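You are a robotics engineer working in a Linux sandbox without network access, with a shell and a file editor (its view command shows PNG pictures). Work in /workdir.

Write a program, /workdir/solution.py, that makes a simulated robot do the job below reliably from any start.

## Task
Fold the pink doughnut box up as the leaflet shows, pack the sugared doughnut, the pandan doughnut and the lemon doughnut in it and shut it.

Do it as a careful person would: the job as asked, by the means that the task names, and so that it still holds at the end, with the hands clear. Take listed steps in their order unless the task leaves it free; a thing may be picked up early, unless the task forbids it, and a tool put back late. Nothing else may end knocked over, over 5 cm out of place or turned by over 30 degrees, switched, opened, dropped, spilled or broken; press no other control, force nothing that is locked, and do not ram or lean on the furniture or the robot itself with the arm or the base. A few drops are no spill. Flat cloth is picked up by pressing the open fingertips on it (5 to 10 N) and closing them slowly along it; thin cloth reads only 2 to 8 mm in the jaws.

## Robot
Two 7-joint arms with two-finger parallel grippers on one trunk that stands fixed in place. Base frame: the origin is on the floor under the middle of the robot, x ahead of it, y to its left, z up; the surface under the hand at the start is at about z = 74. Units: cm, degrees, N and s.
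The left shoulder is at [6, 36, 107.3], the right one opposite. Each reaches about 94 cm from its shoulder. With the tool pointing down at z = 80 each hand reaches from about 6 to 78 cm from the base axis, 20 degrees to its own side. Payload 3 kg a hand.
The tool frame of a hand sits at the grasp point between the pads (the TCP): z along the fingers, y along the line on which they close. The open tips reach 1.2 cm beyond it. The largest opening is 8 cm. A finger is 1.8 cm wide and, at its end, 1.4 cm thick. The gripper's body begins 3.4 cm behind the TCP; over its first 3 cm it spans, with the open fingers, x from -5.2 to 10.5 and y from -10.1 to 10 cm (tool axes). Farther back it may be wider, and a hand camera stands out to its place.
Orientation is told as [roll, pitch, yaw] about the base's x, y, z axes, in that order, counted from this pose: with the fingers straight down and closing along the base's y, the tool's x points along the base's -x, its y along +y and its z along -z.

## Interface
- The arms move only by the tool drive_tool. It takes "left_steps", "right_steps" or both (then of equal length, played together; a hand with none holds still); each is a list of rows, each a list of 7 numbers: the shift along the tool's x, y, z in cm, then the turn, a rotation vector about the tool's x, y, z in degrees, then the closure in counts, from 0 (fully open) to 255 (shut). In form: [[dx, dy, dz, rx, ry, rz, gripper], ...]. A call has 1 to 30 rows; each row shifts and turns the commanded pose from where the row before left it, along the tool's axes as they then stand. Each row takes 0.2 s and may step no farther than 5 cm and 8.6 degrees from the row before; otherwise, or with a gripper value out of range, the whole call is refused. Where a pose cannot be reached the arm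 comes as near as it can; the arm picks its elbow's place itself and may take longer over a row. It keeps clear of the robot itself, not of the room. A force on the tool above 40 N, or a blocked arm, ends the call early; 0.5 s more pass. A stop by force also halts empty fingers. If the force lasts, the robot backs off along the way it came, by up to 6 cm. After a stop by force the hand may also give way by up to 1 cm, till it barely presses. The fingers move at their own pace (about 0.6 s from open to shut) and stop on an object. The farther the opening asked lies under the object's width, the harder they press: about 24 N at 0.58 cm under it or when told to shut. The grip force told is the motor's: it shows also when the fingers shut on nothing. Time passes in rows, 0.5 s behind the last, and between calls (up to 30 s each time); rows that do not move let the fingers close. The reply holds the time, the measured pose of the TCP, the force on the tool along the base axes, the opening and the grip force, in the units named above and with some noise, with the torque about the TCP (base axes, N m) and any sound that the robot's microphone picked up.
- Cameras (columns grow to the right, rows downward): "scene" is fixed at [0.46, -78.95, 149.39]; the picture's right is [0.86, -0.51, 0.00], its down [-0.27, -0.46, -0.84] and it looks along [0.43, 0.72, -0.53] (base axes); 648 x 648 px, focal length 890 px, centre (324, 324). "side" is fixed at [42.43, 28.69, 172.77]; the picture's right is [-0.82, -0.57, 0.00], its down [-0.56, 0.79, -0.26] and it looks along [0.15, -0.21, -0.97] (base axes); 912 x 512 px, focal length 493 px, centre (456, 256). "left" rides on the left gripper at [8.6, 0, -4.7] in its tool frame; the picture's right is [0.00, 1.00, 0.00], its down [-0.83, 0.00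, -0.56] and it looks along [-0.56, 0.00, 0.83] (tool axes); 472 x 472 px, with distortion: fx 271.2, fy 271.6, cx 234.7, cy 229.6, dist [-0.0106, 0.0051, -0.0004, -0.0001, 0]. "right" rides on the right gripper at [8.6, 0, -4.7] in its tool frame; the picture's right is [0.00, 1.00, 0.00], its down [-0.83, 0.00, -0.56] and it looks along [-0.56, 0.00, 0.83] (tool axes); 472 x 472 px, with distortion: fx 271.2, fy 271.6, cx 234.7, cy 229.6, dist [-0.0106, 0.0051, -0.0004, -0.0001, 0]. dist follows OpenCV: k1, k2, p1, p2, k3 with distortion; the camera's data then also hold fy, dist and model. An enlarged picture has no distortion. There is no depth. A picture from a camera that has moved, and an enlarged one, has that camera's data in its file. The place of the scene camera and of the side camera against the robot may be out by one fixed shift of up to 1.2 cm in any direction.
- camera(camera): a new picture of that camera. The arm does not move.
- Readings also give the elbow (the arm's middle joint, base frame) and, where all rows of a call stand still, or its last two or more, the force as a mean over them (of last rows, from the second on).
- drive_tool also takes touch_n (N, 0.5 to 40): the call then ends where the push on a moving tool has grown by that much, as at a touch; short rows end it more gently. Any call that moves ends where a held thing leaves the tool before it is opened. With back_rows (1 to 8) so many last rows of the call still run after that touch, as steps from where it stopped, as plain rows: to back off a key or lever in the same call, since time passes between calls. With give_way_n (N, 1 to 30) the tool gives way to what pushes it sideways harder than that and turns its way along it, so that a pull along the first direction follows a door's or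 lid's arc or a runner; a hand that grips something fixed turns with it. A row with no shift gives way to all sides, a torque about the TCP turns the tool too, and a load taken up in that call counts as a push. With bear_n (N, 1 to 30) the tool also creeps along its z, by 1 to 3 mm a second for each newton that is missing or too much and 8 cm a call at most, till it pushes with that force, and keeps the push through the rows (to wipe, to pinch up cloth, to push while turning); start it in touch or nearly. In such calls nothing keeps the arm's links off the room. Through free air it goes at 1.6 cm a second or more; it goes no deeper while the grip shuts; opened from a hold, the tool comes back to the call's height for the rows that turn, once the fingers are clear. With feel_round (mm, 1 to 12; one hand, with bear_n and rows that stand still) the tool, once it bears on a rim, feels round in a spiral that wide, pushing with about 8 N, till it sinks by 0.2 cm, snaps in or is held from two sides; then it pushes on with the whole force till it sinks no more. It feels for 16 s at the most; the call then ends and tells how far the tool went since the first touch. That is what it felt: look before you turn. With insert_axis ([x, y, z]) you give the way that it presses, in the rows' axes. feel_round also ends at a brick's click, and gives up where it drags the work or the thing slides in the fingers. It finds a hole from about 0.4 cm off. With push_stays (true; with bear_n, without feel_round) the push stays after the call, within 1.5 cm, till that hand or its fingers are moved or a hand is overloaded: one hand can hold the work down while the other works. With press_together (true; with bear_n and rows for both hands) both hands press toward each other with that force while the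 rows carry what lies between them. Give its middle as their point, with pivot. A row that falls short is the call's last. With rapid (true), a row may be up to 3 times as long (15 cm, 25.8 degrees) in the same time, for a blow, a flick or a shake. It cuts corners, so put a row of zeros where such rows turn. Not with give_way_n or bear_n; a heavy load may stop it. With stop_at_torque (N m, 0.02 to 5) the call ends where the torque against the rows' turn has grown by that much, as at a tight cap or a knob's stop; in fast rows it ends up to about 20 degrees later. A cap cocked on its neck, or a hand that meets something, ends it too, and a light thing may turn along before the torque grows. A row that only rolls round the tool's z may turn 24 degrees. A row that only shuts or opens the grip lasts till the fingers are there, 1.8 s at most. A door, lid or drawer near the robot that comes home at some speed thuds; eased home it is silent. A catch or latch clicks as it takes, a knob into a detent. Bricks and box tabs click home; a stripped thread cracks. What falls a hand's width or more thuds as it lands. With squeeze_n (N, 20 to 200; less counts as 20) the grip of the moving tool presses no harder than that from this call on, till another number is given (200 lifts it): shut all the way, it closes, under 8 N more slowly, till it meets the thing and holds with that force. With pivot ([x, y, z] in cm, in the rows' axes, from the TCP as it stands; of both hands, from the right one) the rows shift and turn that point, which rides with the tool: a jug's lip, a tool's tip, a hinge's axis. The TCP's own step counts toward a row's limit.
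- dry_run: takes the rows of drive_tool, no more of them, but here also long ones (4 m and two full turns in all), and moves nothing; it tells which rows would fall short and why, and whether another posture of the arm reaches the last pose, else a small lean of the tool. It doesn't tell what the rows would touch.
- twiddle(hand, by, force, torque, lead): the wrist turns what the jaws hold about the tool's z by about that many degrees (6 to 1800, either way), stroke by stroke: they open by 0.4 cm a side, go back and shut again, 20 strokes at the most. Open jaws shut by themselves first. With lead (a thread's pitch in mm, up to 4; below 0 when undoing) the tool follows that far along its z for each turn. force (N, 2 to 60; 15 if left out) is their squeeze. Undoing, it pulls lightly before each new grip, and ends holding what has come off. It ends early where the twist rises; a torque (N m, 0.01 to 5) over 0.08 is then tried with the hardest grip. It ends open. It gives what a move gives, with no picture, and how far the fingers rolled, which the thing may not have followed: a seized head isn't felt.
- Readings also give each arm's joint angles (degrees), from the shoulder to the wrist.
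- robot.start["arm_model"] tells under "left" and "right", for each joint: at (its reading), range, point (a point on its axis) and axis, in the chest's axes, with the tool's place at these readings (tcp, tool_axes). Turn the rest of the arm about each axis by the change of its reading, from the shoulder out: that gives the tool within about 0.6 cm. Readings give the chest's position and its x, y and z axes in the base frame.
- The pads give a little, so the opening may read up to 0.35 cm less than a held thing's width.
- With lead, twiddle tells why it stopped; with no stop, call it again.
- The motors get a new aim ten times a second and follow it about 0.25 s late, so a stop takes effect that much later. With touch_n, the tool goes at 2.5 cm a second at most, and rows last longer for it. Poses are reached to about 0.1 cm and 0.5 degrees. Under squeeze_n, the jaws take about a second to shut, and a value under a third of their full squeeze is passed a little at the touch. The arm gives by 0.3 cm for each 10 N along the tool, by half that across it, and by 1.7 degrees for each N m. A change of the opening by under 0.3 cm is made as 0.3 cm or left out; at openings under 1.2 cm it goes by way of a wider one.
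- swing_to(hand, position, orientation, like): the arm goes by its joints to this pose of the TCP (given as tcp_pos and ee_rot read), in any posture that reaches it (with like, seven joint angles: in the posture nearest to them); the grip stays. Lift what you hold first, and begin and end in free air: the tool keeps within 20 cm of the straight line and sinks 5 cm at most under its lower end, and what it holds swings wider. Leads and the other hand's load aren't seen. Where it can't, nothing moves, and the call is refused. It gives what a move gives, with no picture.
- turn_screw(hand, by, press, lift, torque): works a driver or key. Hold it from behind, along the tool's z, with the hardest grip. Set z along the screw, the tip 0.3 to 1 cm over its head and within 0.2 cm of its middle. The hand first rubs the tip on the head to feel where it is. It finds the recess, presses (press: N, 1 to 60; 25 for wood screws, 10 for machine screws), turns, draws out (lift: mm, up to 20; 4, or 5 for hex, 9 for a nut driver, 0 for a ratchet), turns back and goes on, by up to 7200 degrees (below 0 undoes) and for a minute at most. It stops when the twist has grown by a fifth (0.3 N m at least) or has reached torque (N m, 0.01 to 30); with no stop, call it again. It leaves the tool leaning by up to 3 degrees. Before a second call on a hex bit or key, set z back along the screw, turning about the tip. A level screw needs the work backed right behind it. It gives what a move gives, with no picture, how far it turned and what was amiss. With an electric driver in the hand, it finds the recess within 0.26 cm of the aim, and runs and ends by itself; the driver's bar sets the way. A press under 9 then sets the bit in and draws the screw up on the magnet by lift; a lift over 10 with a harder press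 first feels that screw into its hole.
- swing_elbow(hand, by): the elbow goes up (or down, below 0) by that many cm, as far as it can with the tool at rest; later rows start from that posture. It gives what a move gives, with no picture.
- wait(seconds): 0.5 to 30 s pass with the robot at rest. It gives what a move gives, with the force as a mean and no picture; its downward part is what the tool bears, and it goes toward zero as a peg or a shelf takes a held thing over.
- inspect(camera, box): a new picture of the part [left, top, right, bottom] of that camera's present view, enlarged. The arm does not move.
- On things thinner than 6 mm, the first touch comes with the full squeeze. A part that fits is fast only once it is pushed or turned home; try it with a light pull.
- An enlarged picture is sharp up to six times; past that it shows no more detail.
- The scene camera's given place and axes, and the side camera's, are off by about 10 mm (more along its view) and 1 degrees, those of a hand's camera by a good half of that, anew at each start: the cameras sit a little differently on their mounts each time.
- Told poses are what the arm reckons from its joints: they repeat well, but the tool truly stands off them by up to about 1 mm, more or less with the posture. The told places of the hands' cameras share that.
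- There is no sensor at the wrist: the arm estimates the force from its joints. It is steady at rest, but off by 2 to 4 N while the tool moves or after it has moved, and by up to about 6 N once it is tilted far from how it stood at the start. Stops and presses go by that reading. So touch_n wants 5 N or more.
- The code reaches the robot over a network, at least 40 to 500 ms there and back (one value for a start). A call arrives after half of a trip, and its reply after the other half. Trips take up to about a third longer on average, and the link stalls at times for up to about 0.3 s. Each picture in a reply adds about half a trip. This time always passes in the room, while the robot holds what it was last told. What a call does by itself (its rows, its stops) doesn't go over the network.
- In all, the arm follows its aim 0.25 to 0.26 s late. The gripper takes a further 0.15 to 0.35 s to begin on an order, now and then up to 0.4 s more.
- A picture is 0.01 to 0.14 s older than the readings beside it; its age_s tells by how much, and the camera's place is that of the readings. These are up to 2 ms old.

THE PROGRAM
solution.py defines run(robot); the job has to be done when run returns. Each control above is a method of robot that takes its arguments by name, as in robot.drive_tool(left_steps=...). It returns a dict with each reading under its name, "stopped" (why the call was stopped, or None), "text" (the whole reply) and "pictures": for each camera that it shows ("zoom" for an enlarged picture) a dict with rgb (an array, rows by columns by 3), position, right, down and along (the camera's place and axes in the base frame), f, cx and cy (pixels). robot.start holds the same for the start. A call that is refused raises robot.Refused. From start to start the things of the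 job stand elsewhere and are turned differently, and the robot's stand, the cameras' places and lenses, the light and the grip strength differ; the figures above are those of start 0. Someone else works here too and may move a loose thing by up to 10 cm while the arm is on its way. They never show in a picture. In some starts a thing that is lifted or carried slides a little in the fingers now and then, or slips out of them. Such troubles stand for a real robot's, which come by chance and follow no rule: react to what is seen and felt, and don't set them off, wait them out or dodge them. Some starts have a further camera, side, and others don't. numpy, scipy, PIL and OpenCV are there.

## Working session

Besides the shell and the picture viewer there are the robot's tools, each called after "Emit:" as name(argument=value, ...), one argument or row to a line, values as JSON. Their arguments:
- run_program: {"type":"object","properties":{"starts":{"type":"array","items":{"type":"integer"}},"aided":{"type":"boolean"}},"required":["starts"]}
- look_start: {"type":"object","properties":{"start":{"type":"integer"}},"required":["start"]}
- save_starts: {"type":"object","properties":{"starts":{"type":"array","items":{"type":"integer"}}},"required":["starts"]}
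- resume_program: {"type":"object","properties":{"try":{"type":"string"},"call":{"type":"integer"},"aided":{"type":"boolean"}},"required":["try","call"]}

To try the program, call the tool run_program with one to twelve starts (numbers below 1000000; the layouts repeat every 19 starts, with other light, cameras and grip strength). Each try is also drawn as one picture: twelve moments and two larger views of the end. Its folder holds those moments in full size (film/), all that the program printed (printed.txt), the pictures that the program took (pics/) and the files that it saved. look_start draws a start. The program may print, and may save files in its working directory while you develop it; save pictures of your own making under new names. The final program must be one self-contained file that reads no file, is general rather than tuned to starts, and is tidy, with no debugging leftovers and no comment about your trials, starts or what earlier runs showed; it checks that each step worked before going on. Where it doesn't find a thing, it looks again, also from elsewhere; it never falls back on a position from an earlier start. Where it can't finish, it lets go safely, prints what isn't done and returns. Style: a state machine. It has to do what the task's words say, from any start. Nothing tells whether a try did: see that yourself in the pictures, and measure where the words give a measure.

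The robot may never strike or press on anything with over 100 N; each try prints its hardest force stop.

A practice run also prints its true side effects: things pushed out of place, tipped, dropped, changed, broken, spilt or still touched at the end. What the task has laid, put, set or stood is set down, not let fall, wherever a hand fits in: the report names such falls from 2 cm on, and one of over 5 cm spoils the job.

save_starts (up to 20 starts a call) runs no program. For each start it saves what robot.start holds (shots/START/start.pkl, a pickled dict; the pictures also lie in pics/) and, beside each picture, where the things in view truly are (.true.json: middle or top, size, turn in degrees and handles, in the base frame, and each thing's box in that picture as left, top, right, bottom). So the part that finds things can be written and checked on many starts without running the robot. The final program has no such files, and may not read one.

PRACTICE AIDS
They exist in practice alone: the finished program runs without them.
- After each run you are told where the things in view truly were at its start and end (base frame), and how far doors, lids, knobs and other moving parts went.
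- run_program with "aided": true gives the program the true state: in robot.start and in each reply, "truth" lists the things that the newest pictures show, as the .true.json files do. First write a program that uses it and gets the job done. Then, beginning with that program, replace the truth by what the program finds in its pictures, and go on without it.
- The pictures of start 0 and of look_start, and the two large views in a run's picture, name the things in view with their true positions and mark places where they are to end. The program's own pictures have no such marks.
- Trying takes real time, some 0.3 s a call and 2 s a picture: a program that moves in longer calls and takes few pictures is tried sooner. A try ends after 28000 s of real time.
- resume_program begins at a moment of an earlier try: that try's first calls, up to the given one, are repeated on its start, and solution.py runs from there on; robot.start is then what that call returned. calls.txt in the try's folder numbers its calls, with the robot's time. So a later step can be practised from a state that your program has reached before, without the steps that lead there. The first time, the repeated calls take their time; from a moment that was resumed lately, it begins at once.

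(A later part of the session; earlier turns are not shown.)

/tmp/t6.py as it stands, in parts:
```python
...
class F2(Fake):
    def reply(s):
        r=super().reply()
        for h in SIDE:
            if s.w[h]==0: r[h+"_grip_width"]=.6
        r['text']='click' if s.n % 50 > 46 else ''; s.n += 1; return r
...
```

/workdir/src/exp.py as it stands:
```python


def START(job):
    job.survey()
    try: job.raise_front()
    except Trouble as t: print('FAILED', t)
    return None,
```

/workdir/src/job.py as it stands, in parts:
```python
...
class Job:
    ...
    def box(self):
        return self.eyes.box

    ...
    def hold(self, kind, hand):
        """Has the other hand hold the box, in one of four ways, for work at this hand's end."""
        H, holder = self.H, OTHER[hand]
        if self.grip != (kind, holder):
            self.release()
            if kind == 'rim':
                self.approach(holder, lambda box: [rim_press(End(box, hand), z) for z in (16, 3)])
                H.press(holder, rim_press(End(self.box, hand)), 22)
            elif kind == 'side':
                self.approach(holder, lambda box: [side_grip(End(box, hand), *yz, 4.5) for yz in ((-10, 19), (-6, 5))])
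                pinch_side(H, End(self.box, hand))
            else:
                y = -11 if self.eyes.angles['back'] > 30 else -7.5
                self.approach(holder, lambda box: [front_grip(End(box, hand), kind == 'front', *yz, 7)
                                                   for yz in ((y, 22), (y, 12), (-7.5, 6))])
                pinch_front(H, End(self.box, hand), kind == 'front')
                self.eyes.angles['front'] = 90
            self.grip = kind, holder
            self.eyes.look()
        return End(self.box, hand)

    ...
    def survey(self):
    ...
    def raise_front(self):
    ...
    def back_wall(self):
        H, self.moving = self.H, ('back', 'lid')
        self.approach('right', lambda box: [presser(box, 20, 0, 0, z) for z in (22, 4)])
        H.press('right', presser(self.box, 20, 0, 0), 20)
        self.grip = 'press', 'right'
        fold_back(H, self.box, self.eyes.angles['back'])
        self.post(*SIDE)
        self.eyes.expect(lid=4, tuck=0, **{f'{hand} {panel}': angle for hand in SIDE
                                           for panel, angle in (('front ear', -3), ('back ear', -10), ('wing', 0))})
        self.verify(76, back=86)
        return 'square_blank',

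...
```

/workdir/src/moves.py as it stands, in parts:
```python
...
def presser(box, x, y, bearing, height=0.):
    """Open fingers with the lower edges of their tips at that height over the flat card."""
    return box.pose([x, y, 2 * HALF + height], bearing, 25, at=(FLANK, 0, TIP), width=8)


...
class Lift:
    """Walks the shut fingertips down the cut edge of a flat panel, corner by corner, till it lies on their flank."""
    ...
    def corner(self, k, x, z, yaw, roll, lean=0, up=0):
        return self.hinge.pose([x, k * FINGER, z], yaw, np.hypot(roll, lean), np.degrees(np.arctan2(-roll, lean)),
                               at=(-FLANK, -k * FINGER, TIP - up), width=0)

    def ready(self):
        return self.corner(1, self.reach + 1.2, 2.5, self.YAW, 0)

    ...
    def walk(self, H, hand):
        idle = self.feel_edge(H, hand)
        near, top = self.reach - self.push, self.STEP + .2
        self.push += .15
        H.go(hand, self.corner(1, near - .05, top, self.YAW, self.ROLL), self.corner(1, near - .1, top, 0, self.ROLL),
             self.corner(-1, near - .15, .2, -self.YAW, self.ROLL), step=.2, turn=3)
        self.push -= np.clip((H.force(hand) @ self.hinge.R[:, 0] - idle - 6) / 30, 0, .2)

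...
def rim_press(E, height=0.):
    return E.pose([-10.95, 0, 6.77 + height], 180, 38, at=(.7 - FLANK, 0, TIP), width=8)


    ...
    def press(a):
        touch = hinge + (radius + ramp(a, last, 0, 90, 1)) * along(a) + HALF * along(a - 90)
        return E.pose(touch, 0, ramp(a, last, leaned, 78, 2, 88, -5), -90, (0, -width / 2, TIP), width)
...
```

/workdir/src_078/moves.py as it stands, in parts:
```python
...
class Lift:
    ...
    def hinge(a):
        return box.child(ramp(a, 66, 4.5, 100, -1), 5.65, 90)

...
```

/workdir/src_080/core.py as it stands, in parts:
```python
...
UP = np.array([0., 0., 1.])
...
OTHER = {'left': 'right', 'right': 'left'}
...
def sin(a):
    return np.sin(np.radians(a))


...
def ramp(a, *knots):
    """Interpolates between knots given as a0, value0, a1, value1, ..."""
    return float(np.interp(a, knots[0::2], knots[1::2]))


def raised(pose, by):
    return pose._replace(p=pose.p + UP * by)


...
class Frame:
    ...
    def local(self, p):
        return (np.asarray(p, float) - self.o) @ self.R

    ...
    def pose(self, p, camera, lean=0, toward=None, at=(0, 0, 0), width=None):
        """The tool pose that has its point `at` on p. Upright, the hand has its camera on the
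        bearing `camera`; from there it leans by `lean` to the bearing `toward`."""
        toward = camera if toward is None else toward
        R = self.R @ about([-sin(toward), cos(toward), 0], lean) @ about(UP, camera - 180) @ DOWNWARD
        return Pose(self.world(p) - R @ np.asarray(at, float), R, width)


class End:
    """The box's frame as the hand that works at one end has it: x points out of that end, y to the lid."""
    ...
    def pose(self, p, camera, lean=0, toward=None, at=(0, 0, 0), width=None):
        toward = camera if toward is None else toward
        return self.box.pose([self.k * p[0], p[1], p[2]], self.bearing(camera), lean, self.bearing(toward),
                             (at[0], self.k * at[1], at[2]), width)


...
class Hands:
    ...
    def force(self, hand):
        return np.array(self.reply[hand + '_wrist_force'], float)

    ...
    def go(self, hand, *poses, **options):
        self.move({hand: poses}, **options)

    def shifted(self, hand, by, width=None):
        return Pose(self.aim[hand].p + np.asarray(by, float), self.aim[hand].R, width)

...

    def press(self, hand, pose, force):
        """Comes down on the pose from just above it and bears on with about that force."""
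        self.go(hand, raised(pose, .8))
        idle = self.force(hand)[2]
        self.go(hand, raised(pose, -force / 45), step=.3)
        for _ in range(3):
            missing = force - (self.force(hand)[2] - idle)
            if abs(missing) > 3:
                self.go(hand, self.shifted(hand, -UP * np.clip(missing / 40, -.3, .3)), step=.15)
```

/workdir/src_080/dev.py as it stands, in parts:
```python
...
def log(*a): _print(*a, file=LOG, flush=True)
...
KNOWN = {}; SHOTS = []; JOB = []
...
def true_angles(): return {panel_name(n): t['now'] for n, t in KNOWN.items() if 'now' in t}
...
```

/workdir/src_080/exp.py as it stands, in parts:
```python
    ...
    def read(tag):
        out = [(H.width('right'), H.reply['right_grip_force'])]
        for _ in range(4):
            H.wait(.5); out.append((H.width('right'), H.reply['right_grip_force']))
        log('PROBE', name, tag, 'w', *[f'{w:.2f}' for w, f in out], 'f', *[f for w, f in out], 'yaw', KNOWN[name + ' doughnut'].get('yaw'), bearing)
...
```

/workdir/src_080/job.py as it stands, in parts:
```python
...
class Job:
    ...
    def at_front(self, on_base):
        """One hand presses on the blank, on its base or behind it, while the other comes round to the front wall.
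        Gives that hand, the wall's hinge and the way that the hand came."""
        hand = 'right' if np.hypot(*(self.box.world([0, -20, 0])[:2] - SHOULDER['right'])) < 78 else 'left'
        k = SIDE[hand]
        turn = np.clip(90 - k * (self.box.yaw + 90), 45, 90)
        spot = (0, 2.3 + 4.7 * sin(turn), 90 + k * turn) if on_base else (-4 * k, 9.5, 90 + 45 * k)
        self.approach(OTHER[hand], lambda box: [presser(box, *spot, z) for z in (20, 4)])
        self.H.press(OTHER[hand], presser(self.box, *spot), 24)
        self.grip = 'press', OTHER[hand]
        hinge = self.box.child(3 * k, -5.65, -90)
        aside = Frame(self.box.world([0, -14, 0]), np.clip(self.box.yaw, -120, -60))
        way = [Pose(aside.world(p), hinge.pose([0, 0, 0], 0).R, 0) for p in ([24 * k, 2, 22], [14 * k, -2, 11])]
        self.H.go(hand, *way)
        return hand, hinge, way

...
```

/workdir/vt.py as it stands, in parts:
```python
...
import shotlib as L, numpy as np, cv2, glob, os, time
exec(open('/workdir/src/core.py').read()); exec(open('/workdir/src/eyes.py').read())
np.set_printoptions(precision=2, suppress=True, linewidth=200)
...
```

```bash
cd /workdir && cp src_080/moves.py src_080/job.py src/ && python3 - <<'EOF'
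def sub(path, old, new):
    s = open(path).read()
    assert s.count(old) == 1, (path, old, s.count(old))
    open(path, 'w').write(s.replace(old, new))
C, J = 'src/core.py', 'src/job.py'
s = open(C).read()
s = s[:s.index("    def press(self")] + '''    def press(self, hand, pose, force, push):
        """Comes down on the pose from just above it and bears on with about that force. It also braces against
        the direction of the other hand's coming push, so that the card does not slip on the table."""
        self.go(hand, raised(pose, .8))
        wanted = self.force(hand) + force * UP + 3.5 * push
        self.go(hand, raised(pose, -force / 45), step=.3)
        for _ in range(5):
            missing = wanted - self.force(hand)
            if np.linalg.norm(missing) > 3.5:
                self.go(hand, self.shifted(hand, -np.clip(missing / [30, 30, 40], -.3, .3)), step=.15)
'''
open(C, 'w').write(s)
sub(J, "presser(self.box, *spot), 24)", "presser(self.box, *spot), 24, self.box.R[:, 1])")
sub(J, "presser(self.box, 20, 0, 0), 20)", "presser(self.box, 20, 0, 0), 20, -self.box.R[:, 1])")
sub(J, "rim_press(End(self.box, hand)), 22)", "rim_press(End(self.box, hand)), 22, -self.box.R[:, 1])")
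EOF
./build.sh core.py eyes.py moves.py job.py dev.py exp.py
```

```text
(no output)
```

Emit:
run_program(
  starts=[133,199,205,192,132,198],
  aided=true,
)

```text
start 133: the program ran to its end; ended at 58 s after 42 calls; force stops 1, the hardest at 40 N; side effects: none; picture: runs/082_start133/film.png
truly, at the start (base frame, cm): pink doughnut box middle [52.3, 26.1, 74.1], turned -143.0 degrees; sugared doughnut middle [53.8, -22.0, 76.3], turned -67.0 degrees; pink doughnut box inside top [52.6, 25.8, 74.3], turned -143.0 degrees; pandan doughnut middle [61.8, -18.5, 76.3], turned -67.0 degrees; lemon doughnut middle [69.9, -15.0, 76.3], turned -67.0 degrees; serving board middle [61.8, -18.5, 74.6], turned -67.0 degrees; pink doughnut box back wall middle [57.6, 18.9, 74.1], turned to -0.0 degrees (shut 90.0, open 0.0); pink doughnut box right lid wing middle [53.1, 4.7, 74.1], turned to 0.0 degrees (shut 90.0, open 0.0); pink doughnut box right back ear middle [47.1, 11.3, 74.1], turned to 0.0 degrees (shut 90.0, open 0.0); pink doughnut box right outer wall middle [41.0, 17.7, 74.1], turned to -0.0 degrees (shut 90.0, open 0.0); pink doughnut box front wall middle [47.0, 33.2, 74.1], turned to 0.0 degrees (shut 90.0, open 0.0); pink doughnut box lid middle [62.8, 11.9, 74.1], turned to -0.0 degrees (shut 90.0, open 0.0); pink doughnut box right wall top middle [38.1, 15.6, 74.1], turned to 0.0 degrees (shut 90.0, open 0.0); pink doughnut box right front ear middle [36.7, 25.4, 74.1], turned to -0.0 degrees (shut 90.0, open 0.0); pink doughnut box left back ear middle [68.0, 26.8, 74.1], turned to 0.0 degrees (shut 90.0, open 0.0); pink doughnut box left outer wall middle [63.7, 34.5, 74.1], turned to -0.0 degrees (shut 90.0, open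 0.0)
truly, at the end (base frame, cm): pink doughnut box middle [52.5, 25.6, 74.2], turned -144.0 degrees; sugared doughnut middle [53.8, -22.0, 76.3], turned -67.0 degrees; pink doughnut box inside top [52.8, 25.2, 74.3], turned -144.0 degrees; pandan doughnut middle [61.8, -18.5, 76.3], turned -67.0 degrees; lemon doughnut middle [69.9, -15.0, 76.3], turned -67.0 degrees; pink doughnut box right back ear middle [47.1, 10.8, 74.2], turned to 0.1 degrees (shut 90.0, open 0.0); pink doughnut box right lid wing middle [53.0, 4.1, 74.2], turned to 0.0 degrees (shut 90.0, open 0.0); pink doughnut box right wall top middle [38.2, 15.2, 74.2], turned to -0.0 degrees (shut 90.0, open 0.0); pink doughnut box left front ear middle [58.0, 40.3, 74.2], turned to -0.0 degrees (shut 90.0, open 0.0); pink doughnut box right outer wall middle [41.1, 17.3, 74.2], turned to 0.0 degrees (shut 90.0, open 0.0); pink doughnut box right inner wall middle [35.3, 13.2, 74.2], turned to -0.0 degrees (shut 90.0, open 0.0); pink doughnut box front wall middle [47.3, 32.8, 74.2], turned to 1.2 degrees (shut 90.0, open 0.0); pink doughnut box back wall middle [57.7, 18.3, 74.1], turned to 0.0 degrees (shut 90.0, open 0.0); pink doughnut box lid middle [62.8, 11.2, 74.2], turned to 0.0 degrees (shut 90.0, open 0.0); pink doughnut box tuck flap middle [67.7, 4.4, 74.2], turned to 0.0 degrees (shut 90.0, open 0.0); pink doughnut box left outer wall middle [64.0, 33.8, 74.2], turned to 0.0 degrees (shut 90.0, open 0.0)
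truly, parts that move: pink doughnut box back wall turns from 90 (shut) to 0 (open) degrees: -0 at the start, -0 to -0 on the way, 0 at the end; pink doughnut box right lid wing turns from 90 (shut) to 0 (open) degrees: 0 at the start, 0 to 0 on the way, 0 at the end; pink doughnut box right back ear turns from 90 (shut) to 0 (open) degrees: 0 at the start, 0 to 0.1 on the way, 0.1 at the end; pink doughnut box right outer wall turns from 90 (shut) to 0 (open) degrees: -0 at the start, -0 to -0 on the way, 0 at the end; pink doughnut box front wall turns from 90 (shut) to 0 (open) degrees: 0 at the start, 0 to 4.7 on the way, 1.2 at the end; pink doughnut box lid turns from 90 (shut) to 0 (open) degrees: -0 at the start, -0 to -0 on the way, 0 at the end; pink doughnut box right wall top turns from 90 (shut) to 0 (open) degrees: 0 at the start, 0 to 0 on the way, -0 at the end; pink doughnut box right front ear turns from 90 (shut) to 0 (open) degrees: -0 at the start, -0 to -0 on the way, 0 at the end
FAILED the panel "front" stands at 0 degrees
The box is folded, packed and shut.

start 199: the program ran to its end; ended at 59 s after 42 calls; force stops 1, the hardest at 40 N; side effects: none; picture: runs/082_start199/film.png
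truly, at the start (base frame, cm): pink doughnut box middle [59.2, 24.7, 74.1], turned -126.0 degrees; sugared doughnut middle [70.5, -20.0, 76.3], turned 60.0 degrees; pink doughnut box inside top [59.5, 24.5, 74.3], turned -126.0 degrees; pandan doughnut middle [62.9, -15.5, 76.3], turned 60.0 degrees; lemon doughnut middle [55.3, -11.1, 76.3], turned 60.0 degrees; serving board middle [62.9, -15.5, 74.6], turned 60.0 degrees; pink doughnut box left outer wall middle [67.5, 36.1, 74.1], turned to -0.0 degrees (shut 90.0, open 0.0); pink doughnut box left front ear middle [59.7, 40.4, 74.1], turned to -0.0 degrees (shut 90.0, open 0.0); pink doughnut box left wall top middle [69.6, 39.0, 74.1], turned to 0.0 degrees (shut 90.0, open 0.0); pink doughnut box front wall middle [52.0, 29.9, 74.1], turned to 0.0 degrees (shut 90.0, open 0.0); pink doughnut box left back ear middle [73.9, 30.1, 74.1], turned to 0.0 degrees (shut 90.0, open 0.0); pink doughnut box left inner wall middle [71.6, 41.9, 74.1], turned to 0.0 degrees (shut 90.0, open 0.0); pink doughnut box back wall middle [66.4, 19.5, 74.1], turned to -0.0 degrees (shut 90.0, open 0.0); pink doughnut box left lid wing middle [80.6, 24.2, 74.1], turned to 0.0 degrees (shut 90.0, open 0.0); pink doughnut box right front ear middle [44.5, 19.3, 74.1], turned to -0.0 degrees (shut 90.0, open 0.0); pink doughnut box right outer wall middle [50.9, 13.3, 74.1], turned to -0.0 degrees (shut 90.0, open 0.0)
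truly, at the end (base frame, cm): pink doughnut box middle [59.6, 24.4, 74.2], turned -127.0 degrees; sugared doughnut middle [70.5, -20.0, 76.3], turned 60.0 degrees; pink doughnut box inside top [59.9, 24.2, 74.3], turned -127.0 degrees; pandan doughnut middle [62.9, -15.5, 76.3], turned 60.0 degrees; lemon doughnut middle [55.3, -11.1, 76.3], turned 60.0 degrees; pink doughnut box right inner wall middle [46.9, 7.5, 74.2], turned to -0.0 degrees (shut 90.0, open 0.0); pink doughnut box right back ear middle [58.8, 8.8, 74.2], turned to 0.0 degrees (shut 90.0, open 0.0); pink doughnut box right wall top middle [49.0, 10.3, 74.2], turned to -0.0 degrees (shut 90.0, open 0.0); pink doughnut box left front ear middle [60.4, 40.1, 74.2], turned to 0.0 degrees (shut 90.0, open 0.0); pink doughnut box right outer wall middle [51.2, 13.2, 74.2], turned to 0.0 degrees (shut 90.0, open 0.0); pink doughnut box right lid wing middle [66.5, 4.1, 74.2], turned to 0.0 degrees (shut 90.0, open 0.0); pink doughnut box front wall middle [52.5, 29.8, 74.2], turned to 1.0 degrees (shut 90.0, open 0.0); pink doughnut box right front ear middle [44.8, 19.3, 74.2], turned to 0.0 degrees (shut 90.0, open 0.0); pink doughnut box left outer wall middle [68.1, 35.7, 74.2], turned to 0.0 degrees (shut 90.0, open 0.0); pink doughnut box left wall top middle [70.2, 38.6, 74.2], turned to 0.0 degrees (shut 90.0, open 0.0); pink doughnut box left inner wall middle [72.4, 41.4, 74.2], turned to -0.0 degrees (shut 90.0, open 0.0)
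truly, parts that move: pink doughnut box left outer wall turns from 90 (shut) to 0 (open) degrees: -0 at the start, -0 to -0 on the way, 0 at the end; pink doughnut box left front ear turns from 90 (shut) to 0 (open) degrees: -0 at the start, -0 to -0 on the way, 0 at the end; pink doughnut box left wall top turns from 90 (shut) to 0 (open) degrees: 0 at the start, 0 to 0 on the way, 0 at the end; pink doughnut box front wall turns from 90 (shut) to 0 (open) degrees: 0 at the start, 0 to 4.3 on the way, 1 at the end; pink doughnut box left back ear turns from 90 (shut) to 0 (open) degrees: 0 at the start, 0 to 0.1 on the way, 0.1 at the end; pink doughnut box left inner wall turns from 90 (shut) to 0 (open) degrees: 0 at the start, 0 to 0 on the way, -0 at the end; pink doughnut box back wall turns from 90 (shut) to 0 (open) degrees: -0 at the start, -0 to -0 on the way, 0 at the end; pink doughnut box left lid wing turns from 90 (shut) to 0 (open) degrees: 0 at the start, 0 to 0 on the way, 0 at the end
FAILED the panel "front" stands at 1 degrees
The box is folded, packed and shut.

start 205: the program ran to its end; ended at 61 s after 42 calls; force stops 1, the hardest at 40 N; side effects: none; picture: runs/082_start205/film.png
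truly, at the start (base frame, cm): pink doughnut box middle [48.1, 13.5, 74.1], turned -71.0 degrees; sugared doughnut middle [54.5, -24.4, 76.3], turned -102.0 degrees; pink doughnut box inside top [48.5, 13.7, 74.3], turned -71.0 degrees; pandan doughnut middle [63.1, -26.2, 76.3], turned -102.0 degrees; lemon doughnut middle [71.7, -28.0, 76.3], turned -102.0 degrees; serving board middle [63.1, -26.2, 74.6], turned -102.0 degrees; pink doughnut box lid middle [64.8, 19.3, 74.1], turned to -0.0 degrees (shut 90.0, open 0.0); pink doughnut box back wall middle [56.5, 16.5, 74.1], turned to -0.0 degrees (shut 90.0, open 0.0); pink doughnut box right inner wall middle [55.1, -6.5, 74.1], turned to 0.0 degrees (shut 90.0, open 0.0); pink doughnut box right lid wing middle [68.8, 7.9, 74.1], turned to 0.0 degrees (shut 90.0, open 0.0); pink doughnut box right back ear middle [60.7, 4.1, 74.1], turned to 0.0 degrees (shut 90.0, open 0.0); pink doughnut box tuck flap middle [72.7, 22.1, 74.1], turned to -0.0 degrees (shut 90.0, open 0.0); pink doughnut box right wall top middle [53.9, -3.2, 74.1], turned to 0.0 degrees (shut 90.0, open 0.0); pink doughnut box right front ear middle [44.1, -1.6, 74.1], turned to -0.0 degrees (shut 90.0, open 0.0); pink doughnut box left lid wing middle [60.8, 30.8, 74.1], turned to 0.0 degrees (shut 90.0, open 0.0); pink doughnut box left back ear middle [52.1, 28.7, 74.1], turned to 0.0 degrees (shut 90.0, open 0.0)
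truly, at the end (base frame, cm): pink doughnut box middle [48.5, 13.7, 74.2], turned -70.0 degrees; sugared doughnut middle [54.5, -24.4, 76.3], turned -102.0 degrees; pink doughnut box inside top [48.9, 13.8, 74.3], turned -70.0 degrees; pandan doughnut middle [63.1, -26.2, 76.3], turned -102.0 degrees; lemon doughnut middle [71.7, -28.0, 76.3], turned -102.0 degrees; pink doughnut box left inner wall middle [41.2, 33.6, 74.2], turned to -0.0 degrees (shut 90.0, open 0.0); pink doughnut box left wall top middle [42.4, 30.3, 74.2], turned to -0.0 degrees (shut 90.0, open 0.0); pink doughnut box left outer wall middle [43.7, 26.9, 74.2], turned to 0.1 degrees (shut 90.0, open 0.0); pink doughnut box right front ear middle [44.8, -1.6, 74.2], turned to 0.0 degrees (shut 90.0, open 0.0); pink doughnut box left back ear middle [52.3, 28.9, 74.2], turned to 0.1 degrees (shut 90.0, open 0.0); pink doughnut box left front ear middle [35.8, 22.9, 74.2], turned to 0.0 degrees (shut 90.0, open 0.0); pink doughnut box right wall top middle [54.6, -2.9, 74.2], turned to -0.0 degrees (shut 90.0, open 0.0); pink doughnut box right inner wall middle [55.8, -6.3, 74.2], turned to -0.0 degrees (shut 90.0, open 0.0); pink doughnut box right outer wall middle [53.4, 0.4, 74.2], turned to 0.1 degrees (shut 90.0, open 0.0); pink doughnut box front wall middle [40.2, 10.6, 74.2], turned to 0.9 degrees (shut 90.0, open 0.0); pink doughnut box left lid wing middle [60.9, 31.1, 74.2], turned to 0.1 degrees (shut 90.0, open 0.0)
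truly, parts that move: pink doughnut box lid turns from 90 (shut) to 0 (open) degrees: -0 at the start, -0 to -0 on the way, 0 at the end; pink doughnut box back wall turns from 90 (shut) to 0 (open) degrees: -0 at the start, -0 to -0 on the way, 0 at the end; pink doughnut box right inner wall turns from 90 (shut) to 0 (open) degrees: 0 at the start, 0 to 0 on the way, -0 at the end; pink doughnut box right lid wing turns from 90 (shut) to 0 (open) degrees: 0 at the start, 0 to 0.1 on the way, 0.1 at the end; pink doughnut box right back ear turns from 90 (shut) to 0 (open) degrees: 0 at the start, 0 to 0.2 on the way, 0.2 at the end; pink doughnut box tuck flap turns from 90 (shut) to 0 (open) degrees: -0 at the start, -0 to -0 on the way, -0 at the end; pink doughnut box right wall top turns from 90 (shut) to 0 (open) degrees: 0 at the start, 0 to 0 on the way, -0 at the end; pink doughnut box right front ear turns from 90 (shut) to 0 (open) degrees: -0 at the start, -0 to -0 on the way, 0 at the end
FAILED the panel "front" stands at 1 degrees
The box is folded, packed and shut.

start 192: the program ran to its end; ended at 63 s after 42 calls; force stops 1, the hardest at 40 N; side effects: none; picture: runs/082_start192/film.png
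truly, at the start (base frame, cm): pink doughnut box middle [40.0, 4.5, 74.1], turned -85.0 degrees; sugared doughnut middle [48.2, -31.3, 76.3], turned -24.0 degrees; pink doughnut box inside top [40.4, 4.6, 74.3], turned -85.0 degrees; pandan doughnut middle [51.9, -23.3, 76.3], turned -24.0 degrees; lemon doughnut middle [55.5, -15.2, 76.3], turned -24.0 degrees; serving board middle [51.9, -23.3, 74.6], turned -24.0 degrees; pink doughnut box lid middle [57.6, 6.2, 74.1], turned to -0.0 degrees (shut 90.0, open 0.0); pink doughnut box back wall middle [48.9, 5.4, 74.1], turned to -0.0 degrees (shut 90.0, open 0.0); pink doughnut box left lid wing middle [56.4, 18.3, 74.1], turned to 0.0 degrees (shut 90.0, open 0.0); pink doughnut box left back ear middle [47.5, 18.3, 74.1], turned to 0.0 degrees (shut 90.0, open 0.0); pink doughnut box tuck flap middle [65.9, 7.0, 74.1], turned to -0.0 degrees (shut 90.0, open 0.0); pink doughnut box right inner wall middle [42.0, -16.6, 74.1], turned to 0.0 degrees (shut 90.0, open 0.0); pink doughnut box left outer wall middle [38.6, 18.6, 74.1], turned to -0.0 degrees (shut 90.0, open 0.0); pink doughnut box right lid wing middle [58.7, -5.8, 74.1], turned to 0.0 degrees (shut 90.0, open 0.0); pink doughnut box left wall top middle [38.3, 22.1, 74.1], turned to 0.0 degrees (shut 90.0, open 0.0); pink doughnut box right back ear middle [49.9, -7.6, 74.1], turned to 0.0 degrees (shut 90.0, open 0.0)
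truly, at the end (base frame, cm): pink doughnut box middle [40.3, 4.6, 74.2], turned -84.0 degrees; sugared doughnut middle [48.3, -31.3, 76.3], turned -24.0 degrees; pink doughnut box inside top [40.7, 4.6, 74.3], turned -84.0 degrees; pandan doughnut middle [51.9, -23.3, 76.3], turned -24.0 degrees; lemon doughnut middle [55.5, -15.3, 76.3], turned -24.0 degrees; pink doughnut box left inner wall middle [38.1, 25.7, 74.2], turned to -0.0 degrees (shut 90.0, open 0.0); pink doughnut box left wall top middle [38.4, 22.2, 74.2], turned to -0.0 degrees (shut 90.0, open 0.0); pink doughnut box right inner wall middle [42.6, -16.5, 74.2], turned to -0.0 degrees (shut 90.0, open 0.0); pink doughnut box left outer wall middle [38.8, 18.6, 74.2], turned to 0.0 degrees (shut 90.0, open 0.0); pink doughnut box right wall top middle [42.2, -13.0, 74.2], turned to -0.0 degrees (shut 90.0, open 0.0); pink doughnut box right front ear middle [33.0, -9.3, 74.2], turned to 0.0 degrees (shut 90.0, open 0.0); pink doughnut box right outer wall middle [41.8, -9.5, 74.2], turned to 0.0 degrees (shut 90.0, open 0.0); pink doughnut box left front ear middle [30.2, 16.6, 74.2], turned to 0.0 degrees (shut 90.0, open 0.0); pink doughnut box left back ear middle [47.7, 18.4, 74.2], turned to 0.1 degrees (shut 90.0, open 0.0); serving board middle [51.9, -23.3, 74.6], turned -25.0 degrees; pink doughnut box right back ear middle [50.4, -7.4, 74.2], turned to 0.1 degrees (shut 90.0, open 0.0)
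truly, parts that move: pink doughnut box lid turns from 90 (shut) to 0 (open) degrees: -0 at the start, -0 to 0.1 on the way, 0 at the end; pink doughnut box back wall turns from 90 (shut) to 0 (open) degrees: -0 at the start, -0 to -0 on the way, -0 at the end; pink doughnut box left lid wing turns from 90 (shut) to 0 (open) degrees: 0 at the start, 0 to 0.1 on the way, 0.1 at the end; pink doughnut box left back ear turns from 90 (shut) to 0 (open) degrees: 0 at the start, 0 to 0.1 on the way, 0.1 at the end; pink doughnut box tuck flap turns from 90 (shut) to 0 (open) degrees: -0 at the start, -0 to -0 on the way, -0 at the end; pink doughnut box right inner wall turns from 90 (shut) to 0 (open) degrees: 0 at the start, 0 to 0 on the way, -0 at the end; pink doughnut box left outer wall turns from 90 (shut) to 0 (open) degrees: -0 at the start, -0 to 0.1 on the way, 0 at the end; pink doughnut box right lid wing turns from 90 (shut) to 0 (open) degrees: 0 at the start, 0 to 0.1 on the way, 0.1 at the end
FAILED the panel "front" stands at 2 degrees
The box is folded, packed and shut.

start 132: the program ran to its end; ended at 57 s after 42 calls; force stops 2, the hardest at 40 N; side effects: none; picture: runs/082_start132/film.png
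truly, at the start (base frame, cm): pink doughnut box middle [50.6, 24.2, 74.1], turned -56.0 degrees; sugared doughnut middle [51.1, -20.0, 76.3], turned -26.0 degrees; pink doughnut box inside top [50.9, 24.4, 74.3], turned -56.0 degrees; pandan doughnut middle [54.9, -12.1, 76.3], turned -26.0 degrees; lemon doughnut middle [58.7, -4.1, 76.3], turned -26.0 degrees; serving board middle [54.9, -12.1, 74.6], turned -26.0 degrees; pink doughnut box back wall middle [58.0, 29.2, 74.1], turned to -0.0 degrees (shut 90.0, open 0.0); pink doughnut box left back ear middle [50.7, 39.9, 74.1], turned to 0.0 degrees (shut 90.0, open 0.0); pink doughnut box lid middle [65.3, 34.0, 74.1], turned to -0.0 degrees (shut 90.0, open 0.0); pink doughnut box left outer wall middle [42.8, 35.9, 74.1], turned to -0.0 degrees (shut 90.0, open 0.0); pink doughnut box right front ear middle [50.6, 8.5, 74.1], turned to -0.0 degrees (shut 90.0, open 0.0); pink doughnut box left lid wing middle [58.5, 44.1, 74.1], turned to 0.0 degrees (shut 90.0, open 0.0); pink doughnut box left wall top middle [40.8, 38.9, 74.1], turned to 0.0 degrees (shut 90.0, open 0.0); pink doughnut box right inner wall middle [62.4, 6.6, 74.1], turned to 0.0 degrees (shut 90.0, open 0.0); pink doughnut box front wall middle [43.2, 19.3, 74.1], turned to 0.0 degrees (shut 90.0, open 0.0); pink doughnut box right back ear middle [65.1, 18.3, 74.1], turned to 0.0 degrees (shut 90.0, open 0.0)
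truly, at the end (base frame, cm): pink doughnut box middle [50.6, 24.3, 74.1], turned -56.0 degrees; sugared doughnut middle [51.1, -20.0, 76.3], turned -26.0 degrees; pink doughnut box inside top [51.0, 24.5, 74.3], turned -56.0 degrees; pandan doughnut middle [54.9, -12.1, 76.3], turned -26.0 degrees; lemon doughnut middle [58.7, -4.1, 76.3], turned -26.0 degrees; pink doughnut box right front ear middle [51.0, 8.8, 75.5], turned to 0.0 degrees (shut 90.0, open 0.0); pink doughnut box left inner wall middle [38.7, 41.8, 74.2], turned to -0.0 degrees (shut 90.0, open 0.0); pink doughnut box left wall top middle [40.7, 38.9, 74.2], turned to -0.0 degrees (shut 90.0, open 0.0); pink doughnut box left back ear middle [50.6, 40.0, 74.2], turned to 0.1 degrees (shut 90.0, open 0.0); pink doughnut box left outer wall middle [42.7, 35.9, 74.2], turned to 0.3 degrees (shut 90.0, open 0.0); pink doughnut box front wall middle [43.6, 19.5, 75.6], turned to 25.8 degrees (shut 90.0, open 0.0); pink doughnut box left front ear middle [36.3, 30.3, 75.5], turned to 0.0 degrees (shut 90.0, open 0.0); pink doughnut box left lid wing middle [58.4, 44.2, 74.2], turned to 0.0 degrees (shut 90.0, open 0.0); pink doughnut box right outer wall middle [58.6, 12.6, 74.2], turned to 0.0 degrees (shut 90.0, open 0.0); serving board middle [54.9, -12.1, 74.6], turned -26.0 degrees; pink doughnut box right wall top middle [60.6, 9.6, 74.2], turned to -0.0 degrees (shut 90.0, open 0.0)
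truly, parts that move: pink doughnut box back wall turns from 90 (shut) to 0 (open) degrees: -0 at the start, -0 to -0 on the way, 0 at the end; pink doughnut box left back ear turns from 90 (shut) to 0 (open) degrees: 0 at the start, 0 to 0.1 on the way, 0.1 at the end; pink doughnut box lid turns from 90 (shut) to 0 (open) degrees: -0 at the start, -0 to -0 on the way, 0 at the end; pink doughnut box left outer wall turns from 90 (shut) to 0 (open) degrees: -0 at the start, -0 to 0.5 on the way, 0.3 at the end; pink doughnut box right front ear turns from 90 (shut) to 0 (open) degrees: -0 at the start, -0 to -0 on the way, 0 at the end; pink doughnut box left lid wing turns from 90 (shut) to 0 (open) degrees: 0 at the start, 0 to 0 on the way, 0 at the end; pink doughnut box left wall top turns from 90 (shut) to 0 (open) degrees: 0 at the start, 0 to 0 on the way, -0 at the end; pink doughnut box right inner wall turns from 90 (shut) to 0 (open) degrees: 0 at the start, 0 to 0 on the way, 0 at the end
The box is folded, packed and shut.

start 198: the program ran to its end; ended at 64 s after 44 calls; force stops 0; side effects: none; picture: runs/082_start198/film.png
truly, at the start (base frame, cm): pink doughnut box middle [47.8, 19.6, 74.1], turned -115.0 degrees; sugared doughnut middle [36.5, -15.0, 76.3], turned -118.0 degrees; pink doughnut box inside top [48.2, 19.4, 74.3], turned -115.0 degrees; pandan doughnut middle [44.3, -19.1, 76.3], turned -118.0 degrees; lemon doughnut middle [52.1, -23.2, 76.3], turned -118.0 degrees; pink doughnut box back wall middle [56.0, 15.9, 74.1], turned to -0.0 degrees (shut 90.0, open 0.0); pink doughnut box lid middle [63.9, 12.2, 74.1], turned to -0.0 degrees (shut 90.0, open 0.0); pink doughnut box left back ear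 middle [61.2, 27.7, 74.1], turned to 0.0 degrees (shut 90.0, open 0.0); serving board middle [44.3, -19.1, 74.6], turned -118.0 degrees; yellow t-shirt middle [72.0, -42.1, 77.6], its own corners (two of the hem, then the upper outer ends) [[80.0, -42.2, 74.2], [72.8, -43.2, 74.2], [67.3, -32.9, 74.1], [77.5, -50.5, 74.1]], the middle of its top edge [63.7, -40.8, 74.5], 19% lying open; pink doughnut box right back ear middle [50.4, 4.1, 74.1], turned to 0.0 degrees (shut 90.0, open 0.0); pink doughnut box left outer wall middle [53.7, 32.4, 74.1], turned to -0.0 degrees (shut 90.0, open 0.0); pink doughnut box left lid wing middle [68.9, 23.2, 74.1], turned to 0.0 degrees (shut 90.0, open 0.0); pink doughnut box front wall middle [39.8, 23.3, 74.1], turned to 0.0 degrees (shut 90.0, open 0.0); pink doughnut box right lid wing middle [58.9, 1.2, 74.1], turned to 0.0 degrees (shut 90.0, open 0.0); pink doughnut box right outer wall middle [42.0, 6.7, 74.1], turned to -0.0 degrees (shut 90.0, open 0.0)
truly, at the end (base frame, cm): pink doughnut box middle [47.8, 19.6, 74.2], turned -114.0 degrees; sugared doughnut middle [36.5, -15.0, 76.3], turned -118.0 degrees; pink doughnut box inside top [48.2, 19.4, 74.3], turned -114.0 degrees; pandan doughnut middle [44.3, -19.1, 76.3], turned -118.0 degrees; lemon doughnut middle [52.1, -23.2, 76.3], turned -118.0 degrees; pink doughnut box left front ear middle [45.5, 34.9, 75.6], turned to 0.0 degrees (shut 90.0, open 0.0); pink doughnut box right inner wall middle [39.1, 0.3, 74.2], turned to -0.0 degrees (shut 90.0, open 0.0); pink doughnut box right wall top middle [40.5, 3.5, 74.2], turned to 0.0 degrees (shut 90.0, open 0.0); pink doughnut box right outer wall middle [42.0, 6.8, 74.2], turned to 0.0 degrees (shut 90.0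, open 0.0); pink doughnut box right back ear middle [50.4, 4.1, 74.2], turned to 0.1 degrees (shut 90.0, open 0.0); pink doughnut box right front ear middle [34.8, 11.3, 75.6], turned to 0.0 degrees (shut 90.0, open 0.0); pink doughnut box front wall middle [40.1, 23.1, 75.6], turned to 26.8 degrees (shut 90.0, open 0.0); pink doughnut box left wall top middle [55.2, 35.7, 74.2], turned to -0.0 degrees (shut 90.0, open 0.0); pink doughnut box left outer wall middle [53.7, 32.4, 74.2], turned to 0.2 degrees (shut 90.0, open 0.0); pink doughnut box left inner wall middle [56.6, 38.9, 74.2], turned to -0.0 degrees (shut 90.0, open 0.0); serving board middle [44.3, -19.1, 74.6], turned -118.0 degrees
truly, parts that move: pink doughnut box back wall turns from 90 (shut) to 0 (open) degrees: -0 at the start, -0 to -0 on the way, -0 at the end; pink doughnut box lid turns from 90 (shut) to 0 (open) degrees: -0 at the start, -0 to 0.1 on the way, 0.1 at the end; pink doughnut box left back ear turns from 90 (shut) to 0 (open) degrees: 0 at the start, 0 to 0.1 on the way, 0.1 at the end; pink doughnut box right back ear turns from 90 (shut) to 0 (open) degrees: 0 at the start, 0 to 0.1 on the way, 0.1 at the end; pink doughnut box left outer wall turns from 90 (shut) to 0 (open) degrees: -0 at the start, -0 to 0.2 on the way, 0.2 at the end; pink doughnut box left lid wing turns from 90 (shut) to 0 (open) degrees: 0 at the start, 0 to 0.1 on the way, 0.1 at the end; pink doughnut box front wall turns from 90 (shut) to 0 (open) degrees: 0 at the start, 0 to 59.2 on the way, 26.8 at the end; pink doughnut box right lid wing turns from 90 (shut) to 0 (open) degrees: 0 at the start, 0 to 0.1 on the way, 0.1 at the end
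The box is folded, packed and shut.
```

```bash
cd /workdir && for s in 133 205 192 132; do echo == $s; sed -n '9,60p' runs/082_start$s/log.txt | sed -E 's/J\([^)]*\)//g; s/\(the readings.*//; s/START\/raise_front\///' | grep -vE "post|look|PRINT|real|START" | awk '/at_front/||/front=|!/{if(p!="")print p; print; p=""; next}{p=$0}' | cut -c1-130; done
```

```text
== 133
17 at_front t21 R(-0.3,5.5,2.6)F(-0,-2,-0)w8.0 box(-0.0,0.0,0.1)y1 
18 at_front t22 R(-0.3,5.4,1.8)F(4,-1,10)w8.0 box(-0.2,-0.0,0.1)y1 
19 at_front t24 R(-0.3,5.4,1.8)F(1,0,14)w8.0 box(-0.2,-0.0,0.1)y1 
20 at_front t24 R(-0.3,5.4,1.8)F(3,0,18)w8.0 box(-0.2,-0.0,0.1)y1 
21 at_front t26 R(-0.3,5.4,1.8)F(2,2,21)w8.0 box(-0.2,-0.0,0.1)y1 
22 at_front t26 R(-0.3,5.4,1.8)F(-1,2,21)w8.0 box(-0.2,-0.0,0.1)y1 
23 at_front t29 L(-12.0,-21.5,11.0)F(0,1,0)w0.0 box(-0.2,-0.0,0.1)y1 
34 lift_front t42 L(-2.84,-13.09,1.30)F(0,-8,-0)w0.0 box(-0.2,-0.0,0.1)y1 
35 lift_front t44 L(-3.33,-13.02,1.53)F(1,-7,-2)w0.0 box(-0.1,0.1,0.1)y-0 front=5
36 lift_front t46 L(-3.30,-13.22,1.65)F(1,-2,-1)w0.0 box(-0.2,0.5,0.2)y-0 front=1
   ! 36 stopped in row 5 (right hand): the force on the tool passed its limit at 40 N 
== 205
17 at_front t22 L(0.4,6.8,2.6)F(-1,-0,-0)w8.0 box(-0.2,0.1,0.1)y0 
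18 at_front t24 L(0.4,6.8,1.8)F(-1,-4,12)w8.0 box(-0.2,0.1,0.1)y0 
19 at_front t25 L(0.4,6.8,1.8)F(-1,-1,18)w8.0 box(-0.2,0.1,0.1)y0 
20 at_front t26 L(0.4,6.8,1.8)F(-1,3,20)w8.0 box(-0.2,0.1,0.1)y0 
21 at_front t27 L(0.4,6.8,1.8)F(-1,3,22)w8.0 box(-0.2,0.1,0.1)y0 
22 at_front t30 R(14.0,-16.1,11.0)F(2,0,1)w0.0 box(-0.2,0.1,0.1)y0 
34 lift_front t43 R(3.06,-13.03,1.28)F(-1,-6,1)w0.0 box(-0.2,0.1,0.1)y0 
35 lift_front t46 R(2.65,-12.93,1.51)F(4,-9,1)w0.0 box(-0.2,0.1,0.1)y0 front=4
36 lift_front t48 R(2.74,-13.02,1.63)F(-1,-1,0)w0.0 box(-0.1,0.6,0.1)y1 front=1
   ! 36 stopped in row 5 (left hand): the force on the tool passed its limit at 40 N 
== 192
17 at_front t21 L(0.3,7.0,5.8)F(1,-0,1)w8.0 box(0.0,0.1,0.1)y-0 
19 at_front t22 L(0.4,7.0,2.7)F(1,-1,1)w8.0 box(-0.0,0.1,0.1)y-0 
20 at_front t24 L(0.4,7.0,1.8)F(-0,-4,14)w8.0 box(-0.0,0.1,0.1)y-0 
21 at_front t25 L(0.4,7.0,1.8)F(1,0,19)w8.0 box(-0.0,0.1,0.1)y-0 
22 at_front t26 L(0.4,7.0,1.8)F(0,-1,24)w8.0 box(-0.0,0.1,0.1)y-0 
23 at_front t29 R(14.0,-15.9,10.9)F(-0,0,1)w0.0 box(-0.0,0.1,0.1)y-0 
33 lift_front t42 R(3.14,-13.03,1.19)F(1,-8,2)w0.0 box(-0.0,0.1,0.1)y-0 
34 lift_front t45 R(2.73,-12.91,1.47)F(4,-11,0)w0.0 box(-0.0,0.2,0.1)y1 front=5
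35 lift_front t46 R(2.82,-13.01,1.66)F(-1,-2,-0)w0.0 box(0.0,0.5,0.2)y1 front=1
   ! 35 stopped in row 5 (left hand): the force on the tool passed its limit at 40 N 
== 132
17 at_front t20 L(0.2,6.2,2.6)F(-1,0,0)w8.0 box(-0.2,0.3,0.1)y0 
18 at_front t21 L(0.2,6.2,1.7)F(-3,-3,15)w8.0 box(-0.2,0.3,0.1)y0 
19 at_front t22 L(0.2,6.2,1.7)F(-2,0,19)w8.0 box(-0.2,0.3,0.1)y0 
20 at_front t23 L(0.2,6.2,1.7)F(1,4,22)w8.0 box(-0.2,0.3,0.1)y0 
21 at_front t26 R(13.9,-16.9,10.9)F(1,-2,1)w0.0 box(-0.2,0.3,0.1)y0 
27 lift_front t34 R(3.31,-13.80,1.24)F(-0,-1,0)w0.0 box(-0.2,0.3,0.1)y0 
   ! 27 stopped in row 3 (right hand): the force on the tool passed its limit at 40 N 
28 lift_front t34 L(0.17,6.15,1.78)F(-0,1,1)w8.0 R(3.32,-13.85,1.24)F(-0,-1,1)w0.6 box(-0.2,0.3,0.1)y0 
   ! 28 stopped in row 1 (right hand): the force on the tool passed its limit at 40 N 
35 lift_front t41 R(3.12,-12.83,1.35)F(1,-9,3)w0.0 box(-0.2,0.3,0.1)y0 
36 lift_front t44 R(2.64,-12.78,1.50)F(3,-10,1)w0.0 box(-0.2,0.3,0.1)y0 front=4
37 lift_front t48 R(2.90,-9.61,5.28)F(-1,-7,0)w0.0 box(-0.2,0.5,0.1)y0 front=57
38 lift_front t51 R(2.96,-15.01,2.93)F(-1,-2,2)w0.0 box(-0.2,0.5,0.1)y0 front=26
```

```bash
cd /workdir && cat > src/exp.py <<'EOF'


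VARIANT = [0]
def lift_front(H, hand, hinge):
    v = VARIANT[0]
    lift = Lift(hinge, 6.5)
    H.go(hand, raised(lift.ready(), 3), lift.ready())
    lift.walk(H, hand)
    def at(h):
        x = np.sqrt(6.5 ** 2 - h ** 2) - lift.push
        k = ramp(h, .7, 1, 1.4, 0) if v < 2 else ramp(h, 1.4, 1, 2.4, 0)
        return lift.corner(-1, x, h + .2, -lift.YAW * k, lift.ROLL * k, ramp(h, .6, 0, 1.8, 27) if v == 0 else ramp(h, .5, 0, 1.25, 27), .55)
    log('STEP variant', v, 'walk', true_angles().get('front'), np.round(H.force(hand) @ hinge.R, 1))
    for a in (6, 7.5, 9, 11, 13, 15, 17, 19, 22, 25):
        H.go(hand, at(6.5 * sin(a)))
        b = KNOWN['pink doughnut box']
        log('STEP', a, 'front', true_angles().get('front'), 'F', np.round(H.force(hand) @ hinge.R, 0), 'lag', np.round((H.pose(hand).p - H.aim[hand].p) @ hinge.R, 2), 'box', np.round(hinge.local(b['centre'])[0], 2), 'P', np.round(H.force(OTHER[hand]) @ hinge.R, 0))
    raise Late
def START(job):
    job.survey()
    VARIANT[0] = int(round(job.H.reply['clock'] * 100)) % 3
    job.raise_front()
EOF
./build.sh core.py eyes.py moves.py job.py dev.py exp.py
```

```text
(no output)
```

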